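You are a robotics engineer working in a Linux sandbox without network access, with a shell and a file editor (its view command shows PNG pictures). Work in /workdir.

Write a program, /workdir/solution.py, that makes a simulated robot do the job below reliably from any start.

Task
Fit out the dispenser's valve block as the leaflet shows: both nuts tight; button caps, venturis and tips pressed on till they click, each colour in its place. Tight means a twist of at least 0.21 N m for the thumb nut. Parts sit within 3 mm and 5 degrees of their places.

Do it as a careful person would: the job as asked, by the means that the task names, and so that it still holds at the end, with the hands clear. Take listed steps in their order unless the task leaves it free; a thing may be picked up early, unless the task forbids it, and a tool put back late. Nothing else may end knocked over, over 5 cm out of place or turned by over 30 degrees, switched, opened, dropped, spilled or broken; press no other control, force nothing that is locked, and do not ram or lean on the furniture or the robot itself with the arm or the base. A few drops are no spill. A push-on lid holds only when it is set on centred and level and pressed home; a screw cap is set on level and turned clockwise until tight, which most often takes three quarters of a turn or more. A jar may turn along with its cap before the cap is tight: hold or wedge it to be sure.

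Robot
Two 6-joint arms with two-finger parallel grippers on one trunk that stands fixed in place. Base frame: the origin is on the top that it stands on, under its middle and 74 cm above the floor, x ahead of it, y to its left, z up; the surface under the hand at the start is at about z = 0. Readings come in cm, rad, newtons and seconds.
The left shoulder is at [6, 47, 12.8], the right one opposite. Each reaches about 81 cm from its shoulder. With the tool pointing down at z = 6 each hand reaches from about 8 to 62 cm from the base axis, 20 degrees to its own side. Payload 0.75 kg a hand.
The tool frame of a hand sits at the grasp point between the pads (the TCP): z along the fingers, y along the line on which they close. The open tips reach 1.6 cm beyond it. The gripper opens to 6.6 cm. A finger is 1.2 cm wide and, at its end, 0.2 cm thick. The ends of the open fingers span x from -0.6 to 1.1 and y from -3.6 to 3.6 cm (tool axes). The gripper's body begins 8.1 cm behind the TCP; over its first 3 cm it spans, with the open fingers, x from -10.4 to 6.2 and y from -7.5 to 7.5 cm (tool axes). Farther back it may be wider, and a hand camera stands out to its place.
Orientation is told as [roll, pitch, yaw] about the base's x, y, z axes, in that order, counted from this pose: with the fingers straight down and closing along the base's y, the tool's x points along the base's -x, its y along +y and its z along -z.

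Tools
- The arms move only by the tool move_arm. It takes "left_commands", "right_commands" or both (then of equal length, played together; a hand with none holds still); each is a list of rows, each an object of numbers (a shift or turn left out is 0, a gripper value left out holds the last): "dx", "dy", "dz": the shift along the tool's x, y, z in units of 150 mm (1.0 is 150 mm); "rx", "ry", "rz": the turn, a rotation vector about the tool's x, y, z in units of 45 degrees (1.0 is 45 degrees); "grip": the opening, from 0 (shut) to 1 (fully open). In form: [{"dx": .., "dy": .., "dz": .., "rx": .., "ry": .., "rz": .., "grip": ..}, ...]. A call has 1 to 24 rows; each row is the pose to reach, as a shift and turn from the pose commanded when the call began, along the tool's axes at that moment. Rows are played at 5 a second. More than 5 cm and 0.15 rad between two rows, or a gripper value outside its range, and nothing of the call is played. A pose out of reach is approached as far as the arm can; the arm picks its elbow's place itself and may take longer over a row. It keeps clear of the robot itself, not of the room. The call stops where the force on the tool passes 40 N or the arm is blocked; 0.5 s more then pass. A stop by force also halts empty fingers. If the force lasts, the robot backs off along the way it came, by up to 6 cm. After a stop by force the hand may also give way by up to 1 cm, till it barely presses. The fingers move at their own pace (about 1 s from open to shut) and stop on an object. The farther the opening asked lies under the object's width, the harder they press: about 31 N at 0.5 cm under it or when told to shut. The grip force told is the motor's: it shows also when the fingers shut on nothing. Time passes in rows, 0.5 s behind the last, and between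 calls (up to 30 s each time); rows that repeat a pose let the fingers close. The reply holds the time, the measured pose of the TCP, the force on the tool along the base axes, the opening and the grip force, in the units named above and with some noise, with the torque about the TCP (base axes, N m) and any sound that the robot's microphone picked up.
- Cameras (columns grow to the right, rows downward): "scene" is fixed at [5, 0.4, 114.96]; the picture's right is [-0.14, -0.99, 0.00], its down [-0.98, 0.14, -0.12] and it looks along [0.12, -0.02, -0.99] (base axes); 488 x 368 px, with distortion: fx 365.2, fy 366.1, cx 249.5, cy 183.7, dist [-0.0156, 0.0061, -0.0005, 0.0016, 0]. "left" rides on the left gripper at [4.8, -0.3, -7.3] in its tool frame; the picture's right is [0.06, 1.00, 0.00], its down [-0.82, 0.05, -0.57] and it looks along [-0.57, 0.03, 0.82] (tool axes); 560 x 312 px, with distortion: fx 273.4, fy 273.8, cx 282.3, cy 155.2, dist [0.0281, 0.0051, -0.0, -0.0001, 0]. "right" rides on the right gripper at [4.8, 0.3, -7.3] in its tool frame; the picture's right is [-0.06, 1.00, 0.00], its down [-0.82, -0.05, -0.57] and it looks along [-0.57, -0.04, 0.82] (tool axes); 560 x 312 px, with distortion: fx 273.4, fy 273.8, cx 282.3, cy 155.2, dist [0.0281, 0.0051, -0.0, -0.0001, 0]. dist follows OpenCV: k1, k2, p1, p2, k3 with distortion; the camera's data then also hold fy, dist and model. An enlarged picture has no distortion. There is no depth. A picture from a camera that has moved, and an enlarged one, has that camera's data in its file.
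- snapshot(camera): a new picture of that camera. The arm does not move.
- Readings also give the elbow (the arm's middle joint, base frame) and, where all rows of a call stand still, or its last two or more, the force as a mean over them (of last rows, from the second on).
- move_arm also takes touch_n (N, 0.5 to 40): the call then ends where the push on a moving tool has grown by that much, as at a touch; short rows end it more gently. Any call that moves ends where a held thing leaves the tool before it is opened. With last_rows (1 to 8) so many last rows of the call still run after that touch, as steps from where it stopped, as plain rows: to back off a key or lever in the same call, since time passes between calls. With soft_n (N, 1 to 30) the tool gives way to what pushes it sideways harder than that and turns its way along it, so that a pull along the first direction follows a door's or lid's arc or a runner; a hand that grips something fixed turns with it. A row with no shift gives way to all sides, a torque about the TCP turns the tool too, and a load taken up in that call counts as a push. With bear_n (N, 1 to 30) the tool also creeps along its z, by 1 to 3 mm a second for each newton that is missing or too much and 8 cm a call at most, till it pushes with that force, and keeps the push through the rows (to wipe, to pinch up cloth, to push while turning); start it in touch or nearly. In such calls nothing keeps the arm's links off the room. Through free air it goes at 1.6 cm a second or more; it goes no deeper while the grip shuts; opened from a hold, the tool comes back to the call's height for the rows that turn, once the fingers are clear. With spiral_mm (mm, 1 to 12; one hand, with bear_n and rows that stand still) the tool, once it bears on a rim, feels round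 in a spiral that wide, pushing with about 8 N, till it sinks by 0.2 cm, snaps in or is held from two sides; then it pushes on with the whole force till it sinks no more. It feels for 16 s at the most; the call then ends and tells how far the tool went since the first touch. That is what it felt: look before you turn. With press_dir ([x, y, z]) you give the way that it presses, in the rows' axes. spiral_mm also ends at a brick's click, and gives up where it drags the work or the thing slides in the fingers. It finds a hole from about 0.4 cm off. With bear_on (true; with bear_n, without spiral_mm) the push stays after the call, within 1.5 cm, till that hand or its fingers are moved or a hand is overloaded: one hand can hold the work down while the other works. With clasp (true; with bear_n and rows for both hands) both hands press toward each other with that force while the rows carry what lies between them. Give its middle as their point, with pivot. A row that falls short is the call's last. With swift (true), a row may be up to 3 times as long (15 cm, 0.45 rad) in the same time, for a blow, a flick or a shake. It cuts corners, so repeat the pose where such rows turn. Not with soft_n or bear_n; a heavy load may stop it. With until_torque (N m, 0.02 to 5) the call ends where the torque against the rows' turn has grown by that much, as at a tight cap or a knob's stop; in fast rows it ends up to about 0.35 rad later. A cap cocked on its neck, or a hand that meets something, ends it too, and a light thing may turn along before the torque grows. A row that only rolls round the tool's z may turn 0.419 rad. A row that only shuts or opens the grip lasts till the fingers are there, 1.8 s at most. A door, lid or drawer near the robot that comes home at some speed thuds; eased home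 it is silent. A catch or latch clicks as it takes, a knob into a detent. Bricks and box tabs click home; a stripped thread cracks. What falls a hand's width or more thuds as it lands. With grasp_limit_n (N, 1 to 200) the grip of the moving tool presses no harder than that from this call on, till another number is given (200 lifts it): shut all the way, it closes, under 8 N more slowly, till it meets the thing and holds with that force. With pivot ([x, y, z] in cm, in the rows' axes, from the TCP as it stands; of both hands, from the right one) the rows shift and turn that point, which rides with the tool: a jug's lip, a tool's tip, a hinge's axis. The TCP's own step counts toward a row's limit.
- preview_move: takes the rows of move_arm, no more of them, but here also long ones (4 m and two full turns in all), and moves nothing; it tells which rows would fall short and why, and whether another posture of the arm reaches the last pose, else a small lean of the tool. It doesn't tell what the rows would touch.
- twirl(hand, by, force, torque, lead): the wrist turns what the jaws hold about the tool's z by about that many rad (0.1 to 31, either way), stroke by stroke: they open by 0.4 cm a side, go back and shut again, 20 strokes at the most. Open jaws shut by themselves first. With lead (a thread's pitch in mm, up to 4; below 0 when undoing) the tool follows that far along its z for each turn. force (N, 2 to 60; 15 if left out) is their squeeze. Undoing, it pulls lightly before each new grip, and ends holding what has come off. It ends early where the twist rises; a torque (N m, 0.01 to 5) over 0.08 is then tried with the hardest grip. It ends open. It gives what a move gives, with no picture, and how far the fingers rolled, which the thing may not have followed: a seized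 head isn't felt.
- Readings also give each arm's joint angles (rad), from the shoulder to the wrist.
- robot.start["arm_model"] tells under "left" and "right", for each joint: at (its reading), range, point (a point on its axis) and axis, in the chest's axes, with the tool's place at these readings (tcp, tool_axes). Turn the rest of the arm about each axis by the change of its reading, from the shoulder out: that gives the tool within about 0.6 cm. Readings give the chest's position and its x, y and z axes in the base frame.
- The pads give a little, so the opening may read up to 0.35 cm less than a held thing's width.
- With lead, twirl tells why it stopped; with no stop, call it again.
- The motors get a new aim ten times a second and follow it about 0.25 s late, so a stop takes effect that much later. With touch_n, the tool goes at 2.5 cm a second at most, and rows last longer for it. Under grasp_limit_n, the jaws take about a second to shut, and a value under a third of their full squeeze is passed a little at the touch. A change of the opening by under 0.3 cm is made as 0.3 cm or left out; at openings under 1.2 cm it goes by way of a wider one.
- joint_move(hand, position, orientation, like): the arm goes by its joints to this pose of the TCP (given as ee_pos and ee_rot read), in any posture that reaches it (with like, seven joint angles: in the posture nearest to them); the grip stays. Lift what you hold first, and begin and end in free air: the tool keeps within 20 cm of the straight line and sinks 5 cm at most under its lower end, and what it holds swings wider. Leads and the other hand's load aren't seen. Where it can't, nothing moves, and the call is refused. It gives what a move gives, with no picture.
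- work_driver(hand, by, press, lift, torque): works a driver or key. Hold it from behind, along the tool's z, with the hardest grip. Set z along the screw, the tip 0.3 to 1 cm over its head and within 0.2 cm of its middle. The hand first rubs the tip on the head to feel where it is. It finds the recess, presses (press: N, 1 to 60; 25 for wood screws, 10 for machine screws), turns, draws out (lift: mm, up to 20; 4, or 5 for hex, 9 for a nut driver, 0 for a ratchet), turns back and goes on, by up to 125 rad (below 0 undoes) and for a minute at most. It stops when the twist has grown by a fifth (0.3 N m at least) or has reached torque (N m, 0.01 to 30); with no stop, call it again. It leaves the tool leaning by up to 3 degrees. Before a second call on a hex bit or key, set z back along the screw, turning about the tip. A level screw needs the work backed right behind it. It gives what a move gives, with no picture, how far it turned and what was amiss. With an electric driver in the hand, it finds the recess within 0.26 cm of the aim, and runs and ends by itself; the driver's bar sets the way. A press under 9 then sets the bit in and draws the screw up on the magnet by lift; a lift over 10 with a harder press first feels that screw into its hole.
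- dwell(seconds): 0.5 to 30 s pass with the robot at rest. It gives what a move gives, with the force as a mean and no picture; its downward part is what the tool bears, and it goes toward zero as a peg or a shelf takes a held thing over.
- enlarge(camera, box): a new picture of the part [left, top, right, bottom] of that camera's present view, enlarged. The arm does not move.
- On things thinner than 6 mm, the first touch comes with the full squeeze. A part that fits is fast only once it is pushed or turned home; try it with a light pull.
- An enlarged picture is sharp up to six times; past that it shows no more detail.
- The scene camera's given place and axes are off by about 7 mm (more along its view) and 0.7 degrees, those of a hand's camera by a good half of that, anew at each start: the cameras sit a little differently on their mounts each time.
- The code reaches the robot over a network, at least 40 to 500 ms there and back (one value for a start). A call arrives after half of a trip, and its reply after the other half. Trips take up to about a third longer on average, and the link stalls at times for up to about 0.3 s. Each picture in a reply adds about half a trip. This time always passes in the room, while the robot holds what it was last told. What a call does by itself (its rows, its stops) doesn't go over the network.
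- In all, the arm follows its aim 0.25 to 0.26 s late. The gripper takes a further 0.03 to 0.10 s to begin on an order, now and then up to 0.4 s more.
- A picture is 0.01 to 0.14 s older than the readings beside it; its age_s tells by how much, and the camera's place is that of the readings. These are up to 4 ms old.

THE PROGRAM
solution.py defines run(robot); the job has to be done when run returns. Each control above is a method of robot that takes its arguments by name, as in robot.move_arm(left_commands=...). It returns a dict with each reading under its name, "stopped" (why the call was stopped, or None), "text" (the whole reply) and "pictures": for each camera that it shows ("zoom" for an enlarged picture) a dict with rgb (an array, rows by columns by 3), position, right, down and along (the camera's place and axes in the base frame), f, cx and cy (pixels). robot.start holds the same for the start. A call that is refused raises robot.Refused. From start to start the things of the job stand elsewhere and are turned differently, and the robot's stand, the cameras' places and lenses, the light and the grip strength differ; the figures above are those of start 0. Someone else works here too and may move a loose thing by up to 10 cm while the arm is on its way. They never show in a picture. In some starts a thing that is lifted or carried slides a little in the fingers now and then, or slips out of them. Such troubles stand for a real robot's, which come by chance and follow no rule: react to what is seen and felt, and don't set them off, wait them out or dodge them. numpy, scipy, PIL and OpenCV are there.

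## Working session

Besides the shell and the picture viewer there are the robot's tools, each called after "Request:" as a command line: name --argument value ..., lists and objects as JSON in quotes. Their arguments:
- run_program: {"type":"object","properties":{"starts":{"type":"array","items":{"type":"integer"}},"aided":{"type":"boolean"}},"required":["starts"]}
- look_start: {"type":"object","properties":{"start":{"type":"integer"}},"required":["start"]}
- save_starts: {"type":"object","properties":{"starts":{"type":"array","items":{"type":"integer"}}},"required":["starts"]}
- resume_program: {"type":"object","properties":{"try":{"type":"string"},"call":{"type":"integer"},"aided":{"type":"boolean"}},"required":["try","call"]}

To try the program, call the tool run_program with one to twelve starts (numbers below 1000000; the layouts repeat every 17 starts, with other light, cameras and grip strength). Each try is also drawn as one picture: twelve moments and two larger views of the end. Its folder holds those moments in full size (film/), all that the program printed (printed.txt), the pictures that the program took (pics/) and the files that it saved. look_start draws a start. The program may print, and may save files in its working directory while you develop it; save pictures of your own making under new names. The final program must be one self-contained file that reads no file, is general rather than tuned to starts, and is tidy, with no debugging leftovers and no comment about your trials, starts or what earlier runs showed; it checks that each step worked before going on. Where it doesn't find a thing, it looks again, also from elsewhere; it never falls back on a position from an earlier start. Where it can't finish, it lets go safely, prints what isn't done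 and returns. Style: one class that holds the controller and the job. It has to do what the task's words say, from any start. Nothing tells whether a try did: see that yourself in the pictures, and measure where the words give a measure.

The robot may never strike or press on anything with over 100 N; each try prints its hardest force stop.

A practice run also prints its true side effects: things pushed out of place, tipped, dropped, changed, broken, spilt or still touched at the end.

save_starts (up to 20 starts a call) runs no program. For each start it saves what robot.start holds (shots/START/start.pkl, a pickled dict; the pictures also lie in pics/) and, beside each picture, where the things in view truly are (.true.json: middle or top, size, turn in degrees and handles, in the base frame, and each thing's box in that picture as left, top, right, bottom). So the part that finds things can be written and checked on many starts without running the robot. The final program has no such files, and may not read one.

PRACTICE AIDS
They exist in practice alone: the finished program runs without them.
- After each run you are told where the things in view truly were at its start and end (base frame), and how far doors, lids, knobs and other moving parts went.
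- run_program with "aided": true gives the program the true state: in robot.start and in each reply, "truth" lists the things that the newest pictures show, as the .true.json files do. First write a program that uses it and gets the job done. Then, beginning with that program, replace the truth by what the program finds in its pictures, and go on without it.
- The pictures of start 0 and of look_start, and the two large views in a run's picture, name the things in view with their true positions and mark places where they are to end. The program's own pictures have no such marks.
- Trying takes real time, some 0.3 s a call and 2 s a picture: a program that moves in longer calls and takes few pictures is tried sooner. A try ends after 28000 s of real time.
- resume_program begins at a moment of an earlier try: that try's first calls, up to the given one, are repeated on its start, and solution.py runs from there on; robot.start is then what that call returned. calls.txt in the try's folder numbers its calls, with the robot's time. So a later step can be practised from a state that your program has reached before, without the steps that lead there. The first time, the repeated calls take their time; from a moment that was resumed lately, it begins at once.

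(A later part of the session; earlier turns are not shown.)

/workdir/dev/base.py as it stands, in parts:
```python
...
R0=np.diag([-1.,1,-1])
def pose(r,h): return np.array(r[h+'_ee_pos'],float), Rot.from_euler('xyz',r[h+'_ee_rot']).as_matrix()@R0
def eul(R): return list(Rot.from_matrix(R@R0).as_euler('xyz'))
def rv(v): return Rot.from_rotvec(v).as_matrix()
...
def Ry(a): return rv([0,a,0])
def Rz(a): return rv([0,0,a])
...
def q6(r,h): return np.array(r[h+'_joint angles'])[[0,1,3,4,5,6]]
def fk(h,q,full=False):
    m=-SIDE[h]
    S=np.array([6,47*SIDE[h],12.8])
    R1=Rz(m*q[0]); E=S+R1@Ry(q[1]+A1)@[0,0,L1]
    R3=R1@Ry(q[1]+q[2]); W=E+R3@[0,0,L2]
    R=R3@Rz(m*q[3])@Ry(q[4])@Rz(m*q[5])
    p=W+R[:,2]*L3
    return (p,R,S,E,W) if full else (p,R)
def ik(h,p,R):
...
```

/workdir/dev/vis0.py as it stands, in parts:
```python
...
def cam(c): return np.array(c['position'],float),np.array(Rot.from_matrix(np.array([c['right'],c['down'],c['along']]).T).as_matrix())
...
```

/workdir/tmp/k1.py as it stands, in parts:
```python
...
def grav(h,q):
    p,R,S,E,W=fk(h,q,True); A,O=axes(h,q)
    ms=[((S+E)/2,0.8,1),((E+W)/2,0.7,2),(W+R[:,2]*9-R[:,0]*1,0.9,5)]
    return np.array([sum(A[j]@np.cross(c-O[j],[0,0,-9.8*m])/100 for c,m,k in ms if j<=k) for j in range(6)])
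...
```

View /workdir/runs/008_start4/g.png

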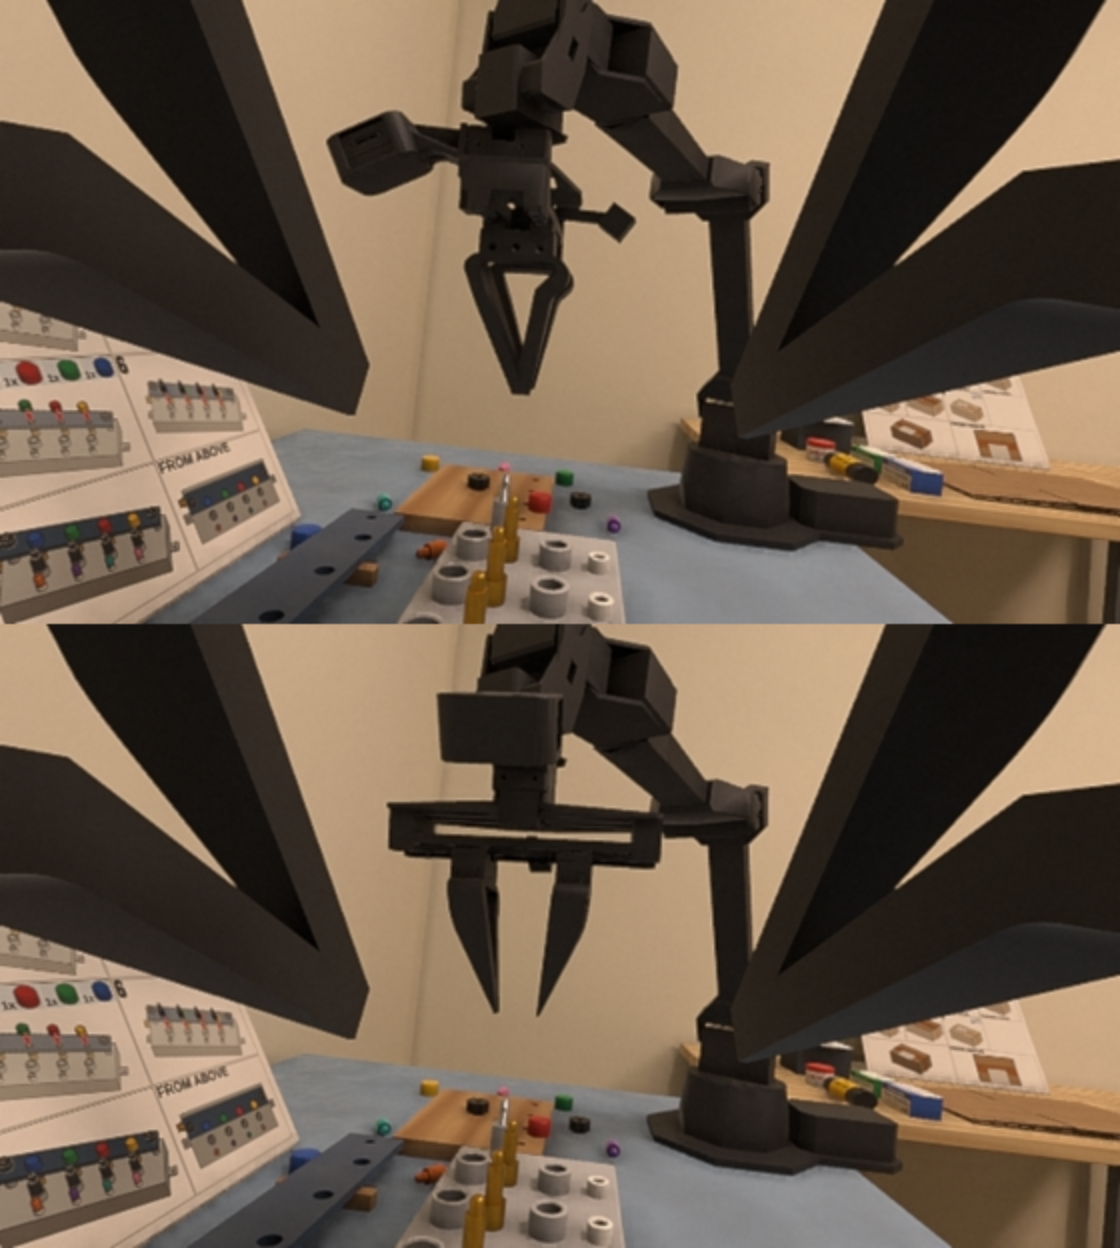

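```bash
cd /workdir
python3 - <<'E'
import sys; sys.path.insert(0,'dev')
from vis0 import *
D=pickle.load(open('runs/008_start4/F.pkl','rb'))
def br(c,z): return cv2.resize((255*(c['rgb']/255.)**0.5).astype(np.uint8),None,fx=z,fy=z,interpolation=cv2.INTER_CUBIC)[...,::-1]
cv2.imwrite('tmp/a.png',np.vstack([np.hstack([br(D[k][2][j],1.5)[:468] for j in (0,1)]) for k in (0,2,4)]))
print([(c['f'],c['cx'],c['cy'],c['rgb'].shape) for c in D[0][2]])
E
```

```text
[(276.2, 281.9, 155.0, (312, 560, 3)), (697.1, 285.7, 291.8, (312, 560, 3))]
```

View /workdir/tmp/a.png

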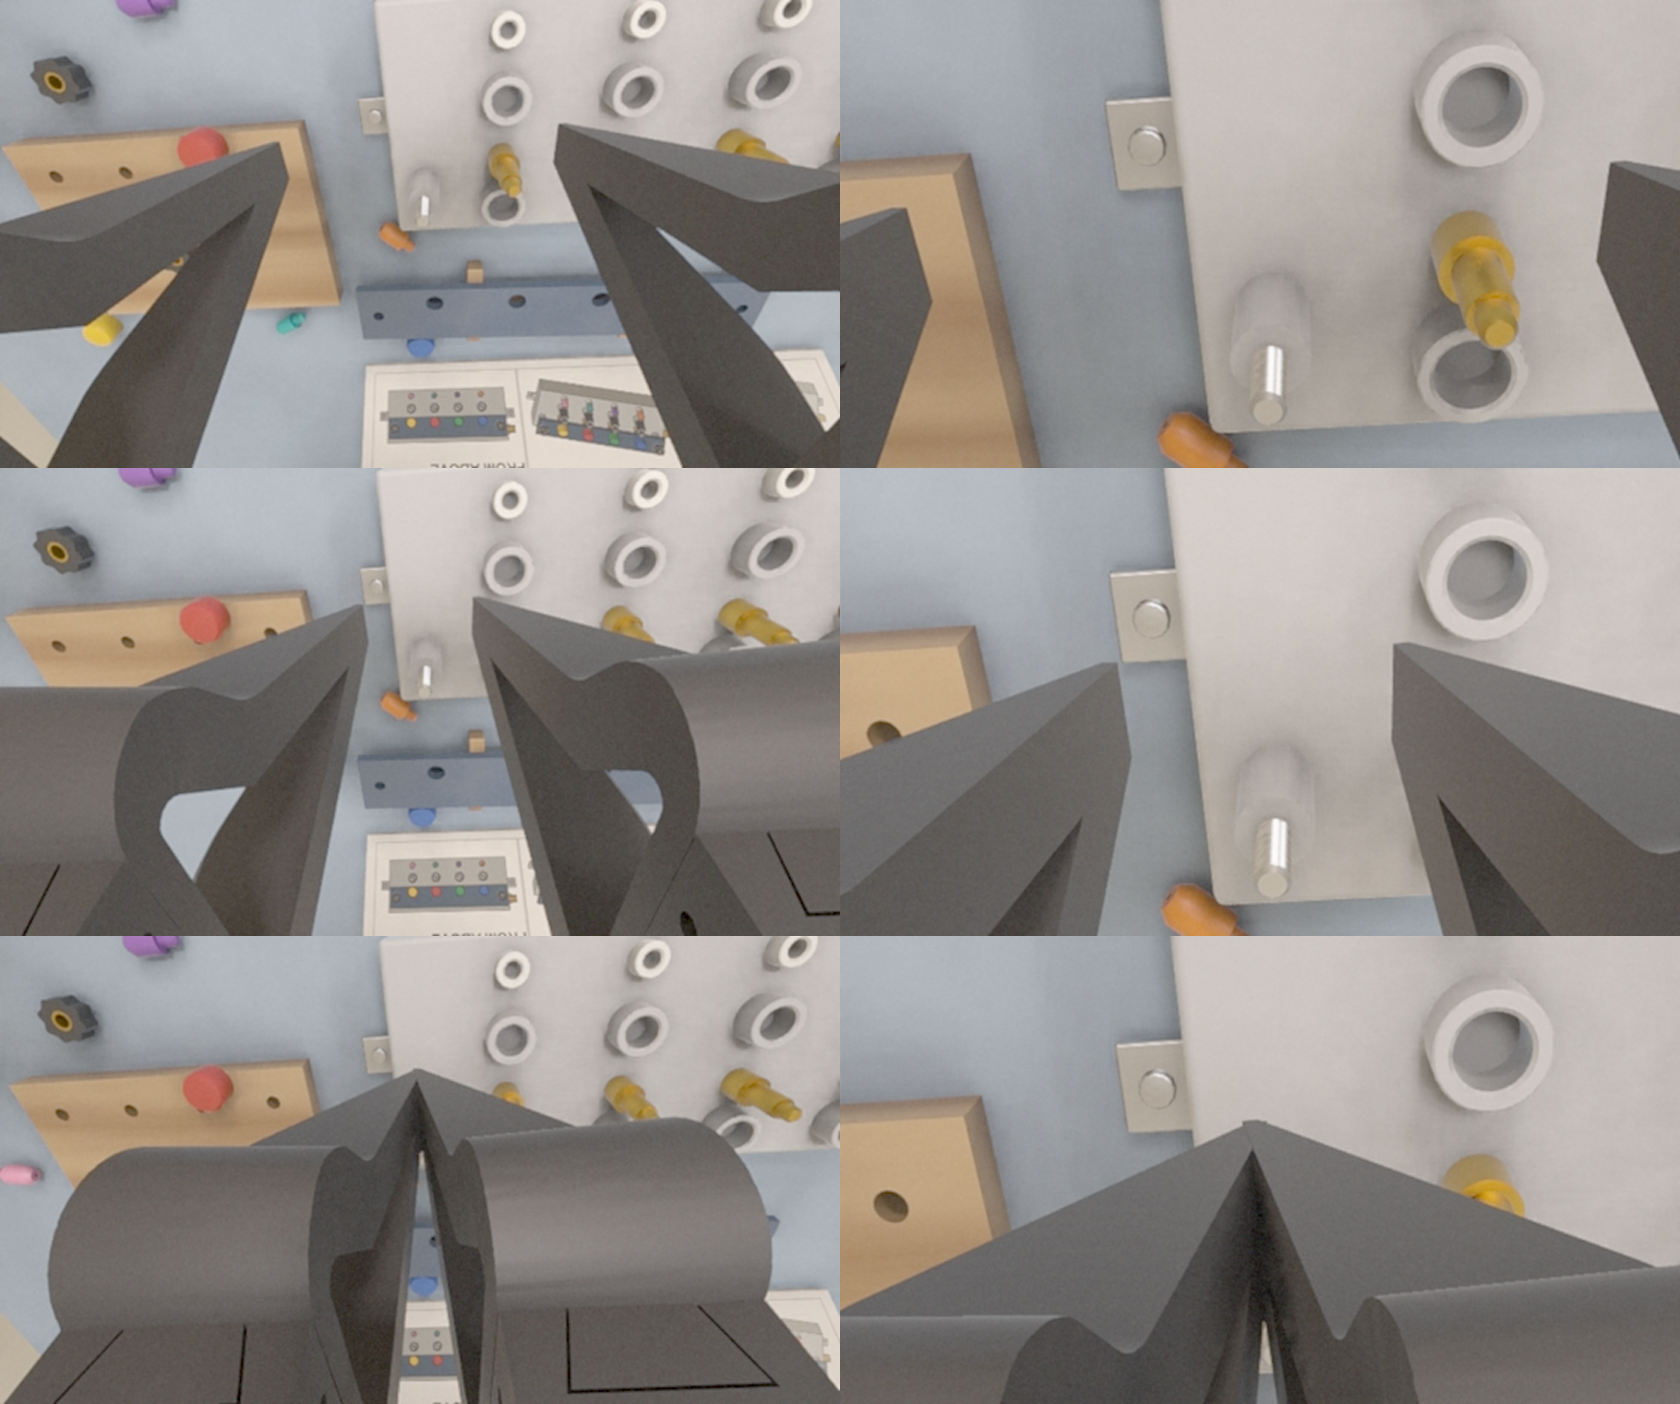

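```bash
cd /workdir && cat > tmp/f1.py <<'E'
import sys; sys.path.insert(0,'dev')
from vis0 import *
from scipy.optimize import least_squares
np.set_printoptions(linewidth=200,suppress=True,precision=3)
D=pickle.load(open('runs/008_start4/F.pkl','rb'))
print([d[0] for d in D])
r=D[0][1]; p,R=pose(r,'right'); cp,cR=cam(D[0][2][0]); M0=R.T@cR; m0=R.T@(cp-p); print(M0,m0)
M=M0@rv(np.radians([0,.6,.17])); m=np.array([4.75,.3,-7.3])+[-.25,0,-.4]
def rayt(k,j,u,v):
    c=D[k][2][j]; u=(u-840*j+.5)/1.5-.5; v=(v-234*k+.5)/1.5-.5
    return M@np.array([(u-c['cx'])/c['f'],(v-c['cy'])/c['f'],1])
def tri(obs,s):
    A=[];b=[]
    for k,j,u,v in obs:
        d=rayt(k,j,u,v); d/=np.linalg.norm(d); P=np.eye(3)-np.outer(d,d); A.append(P); b.append(P@(m-[0,s*D[k][0]/2,0]))
    return np.linalg.lstsq(np.vstack(A),np.concatenate(b),rcond=None)[0]
def line(obs,s,zs):
    def res(x):
        a,b=np.r_[x[:2],zs[0]],np.r_[x[2:],zs[1]]; out=[]
        for k,j,u,v in obs:
            o=m-[0,s*D[k][0]/2,0]; n=np.cross(a-o,b-o); d=rayt(k,j,u,v); out.append(n@d/np.linalg.norm(n)*400)
        return out
    x=least_squares(res,[0,0,1,0]); return x.x,x.fun
print('B',tri([(0,1,906,209),(2,1,1116,663)],-1),tri([(0,1,1611,162),(2,1,1394,645)],1))
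print('A',tri([(0,1,893,209),(2,1,1103,663)],-1),tri([(0,1,1624,163),(2,1,1407,644)],1))
print('C',tri([(0,1,931,301),(2,1,1131,755)],-1),tri([(0,1,1597,261),(2,1,1392,740)],1))
print('apex',tri([(0,0,253,205),(2,0,349,667)],-1),tri([(0,0,590,186),(2,0,493,655)],1))
print('far inner',line([(0,0,288,180),(0,0,192,467),(2,0,367,642),(2,0,309,935),(4,0,403,1400)],-1,(1.6,-4)),line([(0,0,554,162),(0,0,695,467),(2,0,473,631),(2,0,540,935),(4,0,459,1400)],1,(1.6,-4)))
print('near outer',line([(0,0,274,143),(0,0,0,224),(2,0,357,605),(2,0,137,687),(4,0,414,1069),(4,0,248,1146)],-1,(1.6,-4)),line([(0,0,567,124),(0,0,839,172),(2,0,480,598),(2,0,688,658),(4,0,422,1069),(4,0,578,1128)],1,(1.6,-4)))
print('near inner',line([(0,0,279,144),(0,0,90,238),(2,0,362,606),(2,0,255,694),(4,0,416,1080),(4,0,375,1157)],-1,(1.6,-4)))
print('base',tri([(2,0,188,688),(4,0,328,1147)],-1),tri([(2,0,630,661),(4,0,467,1139)],1))
for uv in [(120,1147),(50,1276)]:
    d=rayt(4,0,*uv); print(m+d*(-4.4-m[2])/d[2])
E
python3 tmp/f1.py
```

```text
[6.61, 4.61, 2.61, 1.3, 0.0]
[[-0.06  -0.817 -0.573]
 [ 0.998 -0.049 -0.036]
 [ 0.001 -0.574  0.819]] [ 4.713  0.401 -7.29 ]
B [0.794 0.037 1.679] [0.854 0.033 1.626]
A [ 0.802 -0.085  1.677] [0.845 0.154 1.63 ]
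C [-0.148  0.059  1.623] [-0.131  0.026  1.627]
apex [ 0.257 -0.097 -0.319] [ 0.218  0.272 -0.146]
far inner (array([-0.251, -0.008, -1.863, -0.37 ]), array([ 0.045, -2.578,  0.01 ,  5.721, -3.339])) (array([-0.241,  0.104, -1.539,  0.397]), array([-0.111, -2.75 ,  0.109,  6.561, -3.951]))
near outer (array([ 0.76 , -0.265,  1.964, -2.487]), array([-0.222, -0.382,  0.455,  0.693, -0.194, -0.356])) (array([ 0.905, -0.005,  2.074,  2.273]), array([-0.003, -1.543,  0.248,  2.653, -0.113, -1.242]))
near inner (array([ 0.821,  0.122,  1.991, -0.398]), array([-0.833, -2.29 ,  1.384,  3.48 , -0.59 , -1.429]))
base [ 2.528 -0.656 -4.475] [ 2.757  0.582 -4.818]
[ 2.611 -2.606 -4.4  ]
[ 0.925 -4.266 -4.4  ]
```

```bash
cd /workdir && cat > solution.py <<'E'
import sys,os
sys.path.insert(0,'/workdir/dev')
from base import *
def row(d,w=(0,0,0),**k): return dict(dx=d[0]/15,dy=d[1]/15,dz=d[2]/15,rx=w[0]/(np.pi/4),ry=w[1]/(np.pi/4),rz=w[2]/(np.pi/4),**k)
def run(robot):
    t0=time.time()
    rng=np.random.default_rng(0); L=[]
    robot.joint_move(hand='left',position=[25,38,25],orientation=[0,0,0])
    for h,p,R in (('right',[33,-10,14],R0),('right',[22,-30,10],Ry(-0.7)@Rz(2.5)@R0),('left',[30,15,14],R0)):
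        if h=='left': robot.joint_move(hand='right',position=[25,-38,25],orientation=[0,0,0])
        p=np.array(p,float); q0=ik(h,p,R)[0]
        r=robot.joint_move(hand=h,position=list(p),orientation=eul(R),like=[q0[0],q0[1],0,*q0[2:]]); r=robot.dwell(seconds=8)
        log=[([],r['time'],pose(r,h),q6(r,h),r[h+'_contact_force'])]
        for i in range(60):
            qs=[]
            for k in range(rng.integers(1,4)):
                qs+=[q0+rng.normal(size=6)*np.array([5,13,8,5,5,8])*1e-3*rng.choice([.4,1,1.5])]*rng.integers(1,3)
            P=[fk(h,q) for q in qs]
            r=robot.move_arm(**{h+'_commands':[row(R.T@(a-p),Rot.from_matrix(R.T@B).as_rotvec()) for a,B in P]})
            p,R=P[-1]
            log.append((qs,r['time'],pose(r,h),q6(r,h),r[h+'_contact_force']))
            if i%6==5:
                r=robot.dwell(seconds=1.5); log.append(([],r['time'],pose(r,h),q6(r,h),r[h+'_contact_force']))
        L.append((h,q0,log))
    pickle.dump(L,open('L.pkl','wb')); print(time.time()-t0)
E
```

```text
(no output)
```

Request:
run_program --starts '[7]' --aided true

```text
start 7: the program crashed; ended at 103 s after 74 calls; force stops 0; side effects: none; picture: runs/009_start7/film.png
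truly, at the start (base frame, cm): inlet strainer middle [55.0, 33.2, 1.4], turned -21.0 degrees; inlet strainer middle [12.7, 34.0, 1.4], turned 76.0 degrees; inlet strainer middle [27.8, 27.5, 1.4], turned 142.0 degrees; retaining plate middle [46.5, 1.7, 1.8], turned -82.0 degrees; venturi middle [22.1, 21.3, 1.2], turned -3.0 degrees; metering tip middle [36.6, -9.5, 0.7], turned 179.0 degrees; button cap middle [46.1, -19.7, 0.9], turned -76.0 degrees; venturi middle [46.1, 38.3, 1.2], turned -12.0 degrees; metering tip middle [23.3, -28.0, 0.7], turned -147.0 degrees; button cap middle [32.4, -45.5, 1.3], turned 171.0 degrees; venturi middle [12.6, 21.3, 1.2], turned 105.0 degrees; metering tip middle [52.2, -27.3, 0.8], turned 12.0 degrees; button cap middle [39.8, -33.5, 2.7], turned -112.0 degrees; venturi middle [52.2, 44.4, 1.2], turned -3.0 degrees; metering tip middle [50.6, -22.9, 0.7], turned -7.0 degrees; button cap middle [25.6, -40.6, 0.9], turned -98.0 degrees
truly, at the end (base frame, cm): inlet strainer middle [20.7, 51.2, 1.4], turned 28.0 degrees; inlet strainer middle [55.0, 33.2, 1.4], turned -21.0 degrees; inlet strainer middle [12.7, 34.0, 1.4], turned 76.0 degrees; inlet strainer middle [27.8, 27.5, 1.4], turned 142.0 degrees; retaining plate middle [46.5, 1.7, 1.8], turned -82.0 degrees; venturi middle [22.1, 21.3, 1.2], turned -3.0 degrees; metering tip middle [36.6, -9.5, 0.7], turned 179.0 degrees; button cap middle [46.1, -19.7, 0.9], turned -76.0 degrees; venturi middle [46.1, 38.3, 1.2], turned -12.0 degrees; metering tip middle [23.3, -28.0, 0.7], turned -147.0 degrees; button cap middle [32.4, -45.5, 1.3], turned 171.0 degrees; venturi middle [12.6, 21.3, 1.2], turned 105.0 degrees; metering tip middle [52.2, -27.3, 0.8], turned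 12.0 degrees; button cap middle [39.8, -33.5, 2.7], turned -112.0 degrees; venturi middle [52.2, 44.4, 1.2], turned -3.0 degrees; metering tip middle [50.6, -22.9, 0.7], turned -7.0 degrees
Traceback (most recent call last):
  File "solution.py", line 12, in run
    r=robot.joint_move(hand=h,position=list(p),orientation=eul(R),like=[q0[0],q0[1],0,*q0[2:]]); r=robot.dwell(seconds=8)
Refused: it found no way there; nothing moved
```

```bash
cd /workdir && cat > tmp/id.py <<'E'
import sys; sys.path.insert(0,'dev')
from vis0 import *
exec(open('tmp/k1.py').read().split('for st,B0')[0])
L=pickle.load(open('runs/009_start7/L.pkl','rb'))
for h,q0,log in L:
    dt=0.02; T=np.arange(log[0][1],log[-1][1]+dt,dt); kt=[T[0]]; ku=[q0]; idx=[]; Q=[]; QJ=[]
    for qs,t,P,qj,f in log:
        if qs:
            ts=t-0.5-0.2*len(qs); kt.append(ts); ku.append(ku[-1])
            for k,q in enumerate(qs): kt.append(ts+0.2*(k+1)); ku.append(q)
        idx.append(int(round((t-T[0])/dt))); Q.append(min(ik(h,*P),key=lambda a:abs(a-q0).max())-q0); QJ.append(qj-q0)
    ku=np.array(ku)-q0; Q=np.array(Q)*1e3
    def sim(x):
        sag,b,tc,tv,dl=x.reshape(5,6)
        U=np.array([np.interp(T-dl[j],kt,ku[:,j]*1e3) for j in range(6)]).T-sag
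        q=Q[0].copy(); out=np.zeros((len(T),6)); a=1-np.exp(-dt/np.abs(tv))
        for i in range(len(T)):
            e=U[i]-q; c=np.clip(e,-b,b); q=q+c*dt/tc+(e-c)*a; out[i]=q
        return out[idx]
    x0=np.r_[-Q.mean(0),[2.5,12,6,2,2,4],[3]*6,[.15]*6,[.12]*6]
    sp=np.tile(np.eye(6),(len(Q),5))
    s=least_squares(lambda x:(sim(x)-Q).ravel(),x0,jac_sparsity=sp,bounds=(np.r_[[-99]*6,[0]*6,[.1]*6,[.02]*6,[0]*6],np.r_[[99]*12,[50]*6,[2]*6,[.45]*6]),x_scale=np.abs(x0)+.1,max_nfev=25)
    print(h,'g',grav(h,q0)); print(s.x.reshape(5,6)); print('res',(sim(s.x)-Q).std(0),'std',Q.std(0),'qj',(np.array(QJ)*1e3-Q).std(0))
E
cat runs/009_start7/printed.txt; time python3 tmp/id.py
```

```text
Traceback (most recent call last):
  File "solution.py", line 12, in run
    r=robot.joint_move(hand=h,position=list(p),orientation=eul(R),like=[q0[0],q0[1],0,*q0[2:]]); r=robot.dwell(seconds=8)
Refused: it found no way there; nothing movedTraceback (most recent call last):
  File "/workdir/tmp/id.py", line 4, in <module>
    L=pickle.load(open('runs/009_start7/L.pkl','rb'))
                  ~~~~^^^^^^^^^^^^^^^^^^^^^^^^^^^^^^
FileNotFoundError: [Errno 2] No such file or directory: 'runs/009_start7/L.pkl'

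real	0m0.338s
user	0m0.472s
sys	0m0.048s
```

```bash
cd /workdir && python3 - <<'E'
s=open('solution.py').read()
s=s.replace("[22,-30,10],Ry(-0.7)@Rz(2.5)@R0","[28,-25,12],Rz(0.6)@Ry(-0.7)@Rz(2.5)@R0")
s=s.replace("""        r=robot.joint_move(hand=h,position=list(p),orientation=eul(R),like=[q0[0],q0[1],0,*q0[2:]]); r=robot.dwell(seconds=8)
""","""        try: r=robot.joint_move(hand=h,position=list(p),orientation=eul(R),like=[q0[0],q0[1],0,*q0[2:]]); r=robot.dwell(seconds=8)
        except robot.Refused as e: print(h,q0,e); continue
""")
s+='''
    h='right'; p0=np.array([28,-35,25.]); robot.joint_move(hand='left',position=[20,47,25],orientation=[0,0,0]); robot.joint_move(hand=h,position=list(p0),orientation=[0,0,0])
    qa=ik(h,p0,R0)[0]; S=[]
    while len(S)<500:
        p=np.array([rng.uniform(0,50),rng.uniform(-58,15),rng.uniform(0,12)])
        R=Rz(rng.uniform(-np.pi,np.pi))@Ry(rng.uniform(-1,1)*rng.choice([0.1,1]))@R0
        qs=[q for q in ik(h,p,R) if q[4]>0]
        if not qs: continue
        qb=qs[0]
        path=[qa+(qb-qa)*t for t in np.linspace(0,1,13)[1:]]
        r=robot.preview_move(right_commands=[row(R0.T@(a-p0),Rot.from_matrix(R0.T@B).as_rotvec()) for a,B in [fk(h,q) for q in path]])
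        S.append((path,r['text']))
    pickle.dump(S,open('S.pkl','wb')); print(time.time()-t0)
'''
open('solution.py','w').write(s)
E
```

```text
(no output)
```

Request:
run_program --starts '[7]' --aided true

```text
start 7: the program ran to its end; ended at 361 s after 720 calls; force stops 0; side effects: none; picture: runs/010_start7/film.png
truly, at the start (base frame, cm): inlet strainer middle [55.0, 33.2, 1.4], turned -21.0 degrees; inlet strainer middle [12.7, 34.0, 1.4], turned 76.0 degrees; inlet strainer middle [27.8, 27.5, 1.4], turned 142.0 degrees; retaining plate middle [46.5, 1.7, 1.8], turned -82.0 degrees; venturi middle [22.1, 21.3, 1.2], turned -3.0 degrees; metering tip middle [36.6, -9.5, 0.7], turned 179.0 degrees; button cap middle [46.1, -19.7, 0.9], turned -76.0 degrees; venturi middle [46.1, 38.3, 1.2], turned -12.0 degrees; metering tip middle [23.3, -28.0, 0.7], turned -147.0 degrees; button cap middle [32.4, -45.5, 1.3], turned 171.0 degrees; venturi middle [12.6, 21.3, 1.2], turned 105.0 degrees; metering tip middle [52.2, -27.3, 0.8], turned 12.0 degrees; button cap middle [39.8, -33.5, 2.7], turned -112.0 degrees; venturi middle [52.2, 44.4, 1.2], turned -3.0 degrees; metering tip middle [50.6, -22.9, 0.7], turned -7.0 degrees; button cap middle [25.6, -40.6, 0.9], turned -98.0 degrees
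truly, at the end (base frame, cm): inlet strainer middle [20.7, 51.2, 1.4], turned 28.0 degrees; inlet strainer middle [55.0, 33.2, 1.4], turned -21.0 degrees; inlet strainer middle [12.7, 34.0, 1.4], turned 76.0 degrees; inlet strainer middle [27.8, 27.5, 1.4], turned 142.0 degrees; retaining plate middle [46.5, 1.7, 1.8], turned -82.0 degrees; venturi middle [22.1, 21.3, 1.2], turned -3.0 degrees; metering tip middle [36.6, -9.5, 0.7], turned 179.0 degrees; button cap middle [46.1, -19.7, 0.9], turned -76.0 degrees; venturi middle [46.1, 38.3, 1.2], turned -12.0 degrees; metering tip middle [23.3, -28.0, 0.7], turned -147.0 degrees; button cap middle [32.4, -45.5, 1.3], turned 171.0 degrees; venturi middle [12.6, 21.3, 1.2], turned 105.0 degrees; metering tip middle [52.2, -27.3, 0.8], turned 12.0 degrees; button cap middle [39.8, -33.5, 2.7], turned -112.0 degrees; venturi middle [52.2, 44.4, 1.2], turned -3.0 degrees; metering tip middle [50.6, -22.9, 0.7], turned -7.0 degrees
102.44240212440491
183.57326412200928
```

```bash
cd /workdir && sed -i 's/009_start7/010_start7/' tmp/id.py; time python3 tmp/id.py; python3 - <<'E'
import pickle,re,collections
S=pickle.load(open('runs/010_start7/S.pkl','rb'))
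for k,v in collections.Counter(re.sub(r'[\d.]+(, [\d]+)*','N',t) for p,t in S).most_common(): print(v,k)
E
```

```text
right g [ 0.    6.85  3.68  0.07  0.05 -0.  ]
[[ -0.86 -18.64  -7.55  -0.11   0.78  -0.62]
 [  2.72  15.9    5.05   2.38   4.16   3.16]
 [  6.75   8.69  10.81   4.97   2.28  22.43]
 [  0.08   0.05   0.39   0.22   0.07   0.06]
 [  0.11   0.02   0.     0.2    0.13   0.45]]
res [1.22 1.97 3.41 1.85 2.6  2.26] std [4.48 9.71 7.85 4.21 5.48 7.24] qj [0.66 0.88 1.08 0.98 1.2  1.02]
right g [ 0.    2.2   3.62  0.08  0.37 -0.03]
[[ 0.69 -7.6  -7.42 -1.13 -1.66  1.88]
 [ 0.91  7.05  6.25  0.2   0.78  3.55]
 [ 4.11 10.12  8.78  0.45  4.21  0.99]
 [ 0.26  0.08  0.19  0.23  0.2   0.04]
 [ 0.25  0.15  0.31  0.01  0.37  0.15]]
res [2.15 1.75 1.93 6.8  3.1  8.65] std [ 3.82 12.37  5.57  8.59  5.06 11.09] qj [1.01 0.78 0.77 2.47 1.17 2.75]
left g [ 0.    5.76  3.61  0.07  0.05 -0.  ]
[[  0.04 -15.73  -7.07   0.46  -1.17   0.21]
 [  3.26  11.82   6.29   1.27   2.38   3.04]
 [  6.58  17.45   7.32  17.54   0.92   8.14]
 [  0.04   0.09   0.21   0.23   0.13   0.03]
 [  0.09   0.1    0.19   0.37   0.27   0.05]]
res [1.38 1.75 2.16 2.05 2.6  2.97] std [4.71 8.96 5.62 3.44 5.2  7.37] qj [0.69 0.72 1.   0.82 0.91 0.88]
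311 every row is in reach
97 right hand would fall short: row N (row N: the arm would meet the robot's body; short by N cm and N rad; no clear posture reaches the last pose from here)
25 right hand would fall short: row N (row N: joint N at its end (N is at the shoulder); short by N cm and N rad; another posture of the arm reaches the last pose)
20 right hand would fall short: row N (row N: the arm would meet the robot's body; short by N cm and N rad; no clear posture reaches the last pose from here; it does with the tool turned by [-NNN] rad about the base axes)
19 right hand would fall short: row N (row N: the arm would meet the robot's body; short by N cm and N rad; no clear posture reaches the last pose from here; it does with the tool turned by [NNN] rad about the base axes)
9 right hand would fall short: row N (row N: the arm would meet the robot's body; short by N cm and N rad; no clear posture reaches the last pose from here; it does with the tool turned by [NN, -N] rad about the base axes)
8 right hand would fall short: row N (row N: the arm would meet the robot's body; short by N cm and N rad; no clear posture reaches the last pose from here; it does with the tool turned by [-NN, -N] rad about the base axes)
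4 right hand would fall short: row N (row N: joint N at its end (N is at the shoulder); short by N cm and N rad; no clear posture reaches the last pose from here; it does with the tool turned by [NNN] rad about the base axes)
3 right hand would fall short: row N (row N: the arm would meet the robot's body; short by N cm and N rad; another posture of the arm reaches the last pose)
2 right hand would fall short: row N (row N: joint N at its end (N is at the shoulder); short by N cm and N rad; no clear posture reaches the last pose from here)
1 right hand would fall short: row N (row N: joint N at its end (N is at the shoulder); short by N cm and N rad; no clear posture reaches the last pose from here; it does with the tool turned by [-NNN] rad about the base axes)
1 right hand would fall short: row N (row N: joint N at its end (N is at the shoulder); short by N cm and N rad; no clear posture reaches the last pose from here; it does with the tool turned by [NN, -N] rad about the base axes)
real	0m10.391s
user	0m10.374s
sys	0m0.062s
```

```bash
cd /workdir && cat > tmp/sc.py <<'E'
import sys,re; sys.path.insert(0,'dev')
from vis0 import *
import PIL.Image
np.set_printoptions(linewidth=200,suppress=True,precision=1)
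S=pickle.load(open('runs/010_start7/S.pkl','rb'))
im=np.full((800,1500,3),255,np.uint8)
good=[];bad=[]
for path,t in S:
    m=re.search(r'\(row (\d+): (.*?);',t)
    k=int(m[1])-1 if m else 12
    good+=path[:k]
    if m and 'body' in m[2]: bad.append((path[k],t))
pickle.dump((good,[b[0] for b in bad]),open('tmp/sc.pkl','wb'))
def px(p,o): return int(o+(15-p[1])*6.5),int(600-p[0]*8)
for q in good[::3]:
    p,R,S_,E,W=fk('right',q,True); cv2.circle(im,px(W,100),2,(0,200,0),-1); cv2.circle(im,px(p,850),2,(0,200,0),-1)
for q,t in bad:
    p,R,S_,E,W=fk('right',q,True); cv2.circle(im,px(W,100),3,(0,0,255),-1); cv2.circle(im,px(p,850),3,(0,0,255),-1);cv2.line(im,px(W,100),px(p,100),(150,150,255),1)
for o in (100,850):
    for c in ((0,0),(6,-47)): cv2.circle(im,px(c,o),8,(0,0,0),2)
cv2.imwrite('tmp/a.png',im)
for q,t in bad[:25]:
    p,R,S_,E,W=fk('right',q,True); print(np.round(q,2).tolist(),p,W,re.search(r'short by.*?rad',t)[0])
E
python3 tmp/sc.py
```

```text
[1.41, 0.77, 1.1, 0.25, 1.55, 0.73] [8.9 1.8 3. ] [14.7  6.2 21.6] short by 4.5 cm and 0.052 rad
[1.39, -0.91, 2.45, -0.01, 1.6, 1.46] [  8.  -37.3  16.8] [  7.8 -37.1  36.7] short by 0.8 cm and 0.0 rad
[1.41, 0.81, 1.02, 0.37, 1.39, -1.81] [7.4 7.2 3.1] [14.6  7.2 21.7] short by 5.4 cm and 5.847 rad
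[1.37, -0.67, 2.43, -0.02, 1.39, 1.28] [  9.5 -32.1  14.4] [  9.1 -31.9  34.3] short by 0.7 cm and 0.0 rad
[-0.4, -0.11, 2.43, 0.23, 1.48, -2.08] [ 19.7 -47.8   7.5] [ 28.8 -56.7  22.8] short by 1.6 cm and 0.157 rad
[-0.26, -1.14, 2.68, 0.0, 1.61, 0.11] [ 11.  -48.3  11.9] [ 11.1 -48.3  31.8] short by 1.9 cm and 0.035 rad
[1.35, 0.67, 1.29, 0.01, 1.17, -1.28] [17.1  3.   1. ] [17.3  2.8 20.9] short by 0.6 cm and 0.035 rad
[1.42, -0.2, 2.34, 0.08, 1.42, -1.84] [  7.2 -29.7   9.1] [  9.9 -22.1  27.3] short by 2.0 cm and 3.613 rad
[1.37, 0.05, 1.9, 0.01, 1.16, -0.22] [ 13.1 -11.7  11.4] [ 13.2 -12.4  31.3] short by 1.1 cm and 0.052 rad
[1.39, 0.53, 1.98, 0.01, 1.6, 0.01] [  9.6 -25.9   0.2] [12.8 -9.7 11.4] short by 1.8 cm and 0.087 rad
[1.43, 0.39, 1.33, 0.04, 1.41, -1.04] [11.9 -0.5 13.5] [12.5 -0.8 33.5] short by 4.9 cm and 0.244 rad
[1.44, 0.08, 1.82, -0.44, 1.54, 1.82] [ 18.4 -17.   15.1] [ 10.6 -10.5  32.3] short by 3.0 cm and 0.087 rad
[1.35, -0.01, 1.93, 0.09, 1.1, -0.46] [ 12.2 -11.3  12.6] [ 13.3 -13.8  32.4] short by 0.5 cm and 0.035 rad
[1.35, 0.49, 1.32, -0.01, 1.35, -0.25] [16.5 -0.   9.4] [16.4  0.3 29.3] short by 0.8 cm and 0.035 rad
[1.45, -0.02, 2.1, -0.26, 1.23, -0.33] [ 14.3 -19.4   9.1] [ 10.  -15.7  28.2] short by 3.2 cm and 0.227 rad
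[1.36, -0.13, 2.24, -0.03, 0.98, 0.46] [ 12.4 -19.1   7.8] [ 11.9 -19.8  27.7] short by 0.7 cm and 0.017 rad
[1.36, -0.66, 2.39, 0.04, 1.46, -1.23] [  8.5 -32.1  15.5] [  9.4 -31.4  35.5] short by 0.4 cm and 0.052 rad
[1.41, 0.59, 1.13, -0.02, 1.4, 0.74] [14.7  4.   9.9] [14.3  3.7 29.8] short by 4.3 cm and 0.052 rad
[0.03, -0.43, 2.63, 0.01, 1.02, -2.42] [ 21.8 -46.3   5.1] [ 23.2 -46.5  25. ] short by 0.3 cm and 0.035 rad
[0.06, -0.5, 2.74, 0.53, 1.2, -1.69] [ 15.5 -37.    6.4] [ 20.3 -46.2  23.5] short by 1.5 cm and 0.105 rad
[1.36, 0.29, 1.55, 0.05, 1.32, -1.53] [13.9 -4.8 12. ] [15.  -4.7 32. ] short by 1.2 cm and 0.07 rad
[1.19, -0.81, 2.71, -0.09, 1.24, -1.24] [ 11.7 -37.5   8.2] [ 10.  -36.9  28.1] short by 2.7 cm and 0.279 rad
[1.39, 0.45, 1.41, -0.04, 1.28, -1.33] [15.5 -0.7  8.8] [14.7 -0.6 28.7] short by 2.7 cm and 0.14 rad
[1.42, 0.42, 1.56, -0.01, 1.16, -1.26] [13.  -2.4  5.8] [12.9 -2.3 25.8] short by 4.3 cm and 0.227 rad
[0.25, -0.07, 2.4, 0.12, 1.6, -3.02] [ 16.6 -41.8   8.4] [ 30.8 -40.6  22.4] short by 1.7 cm and 6.021 rad
```

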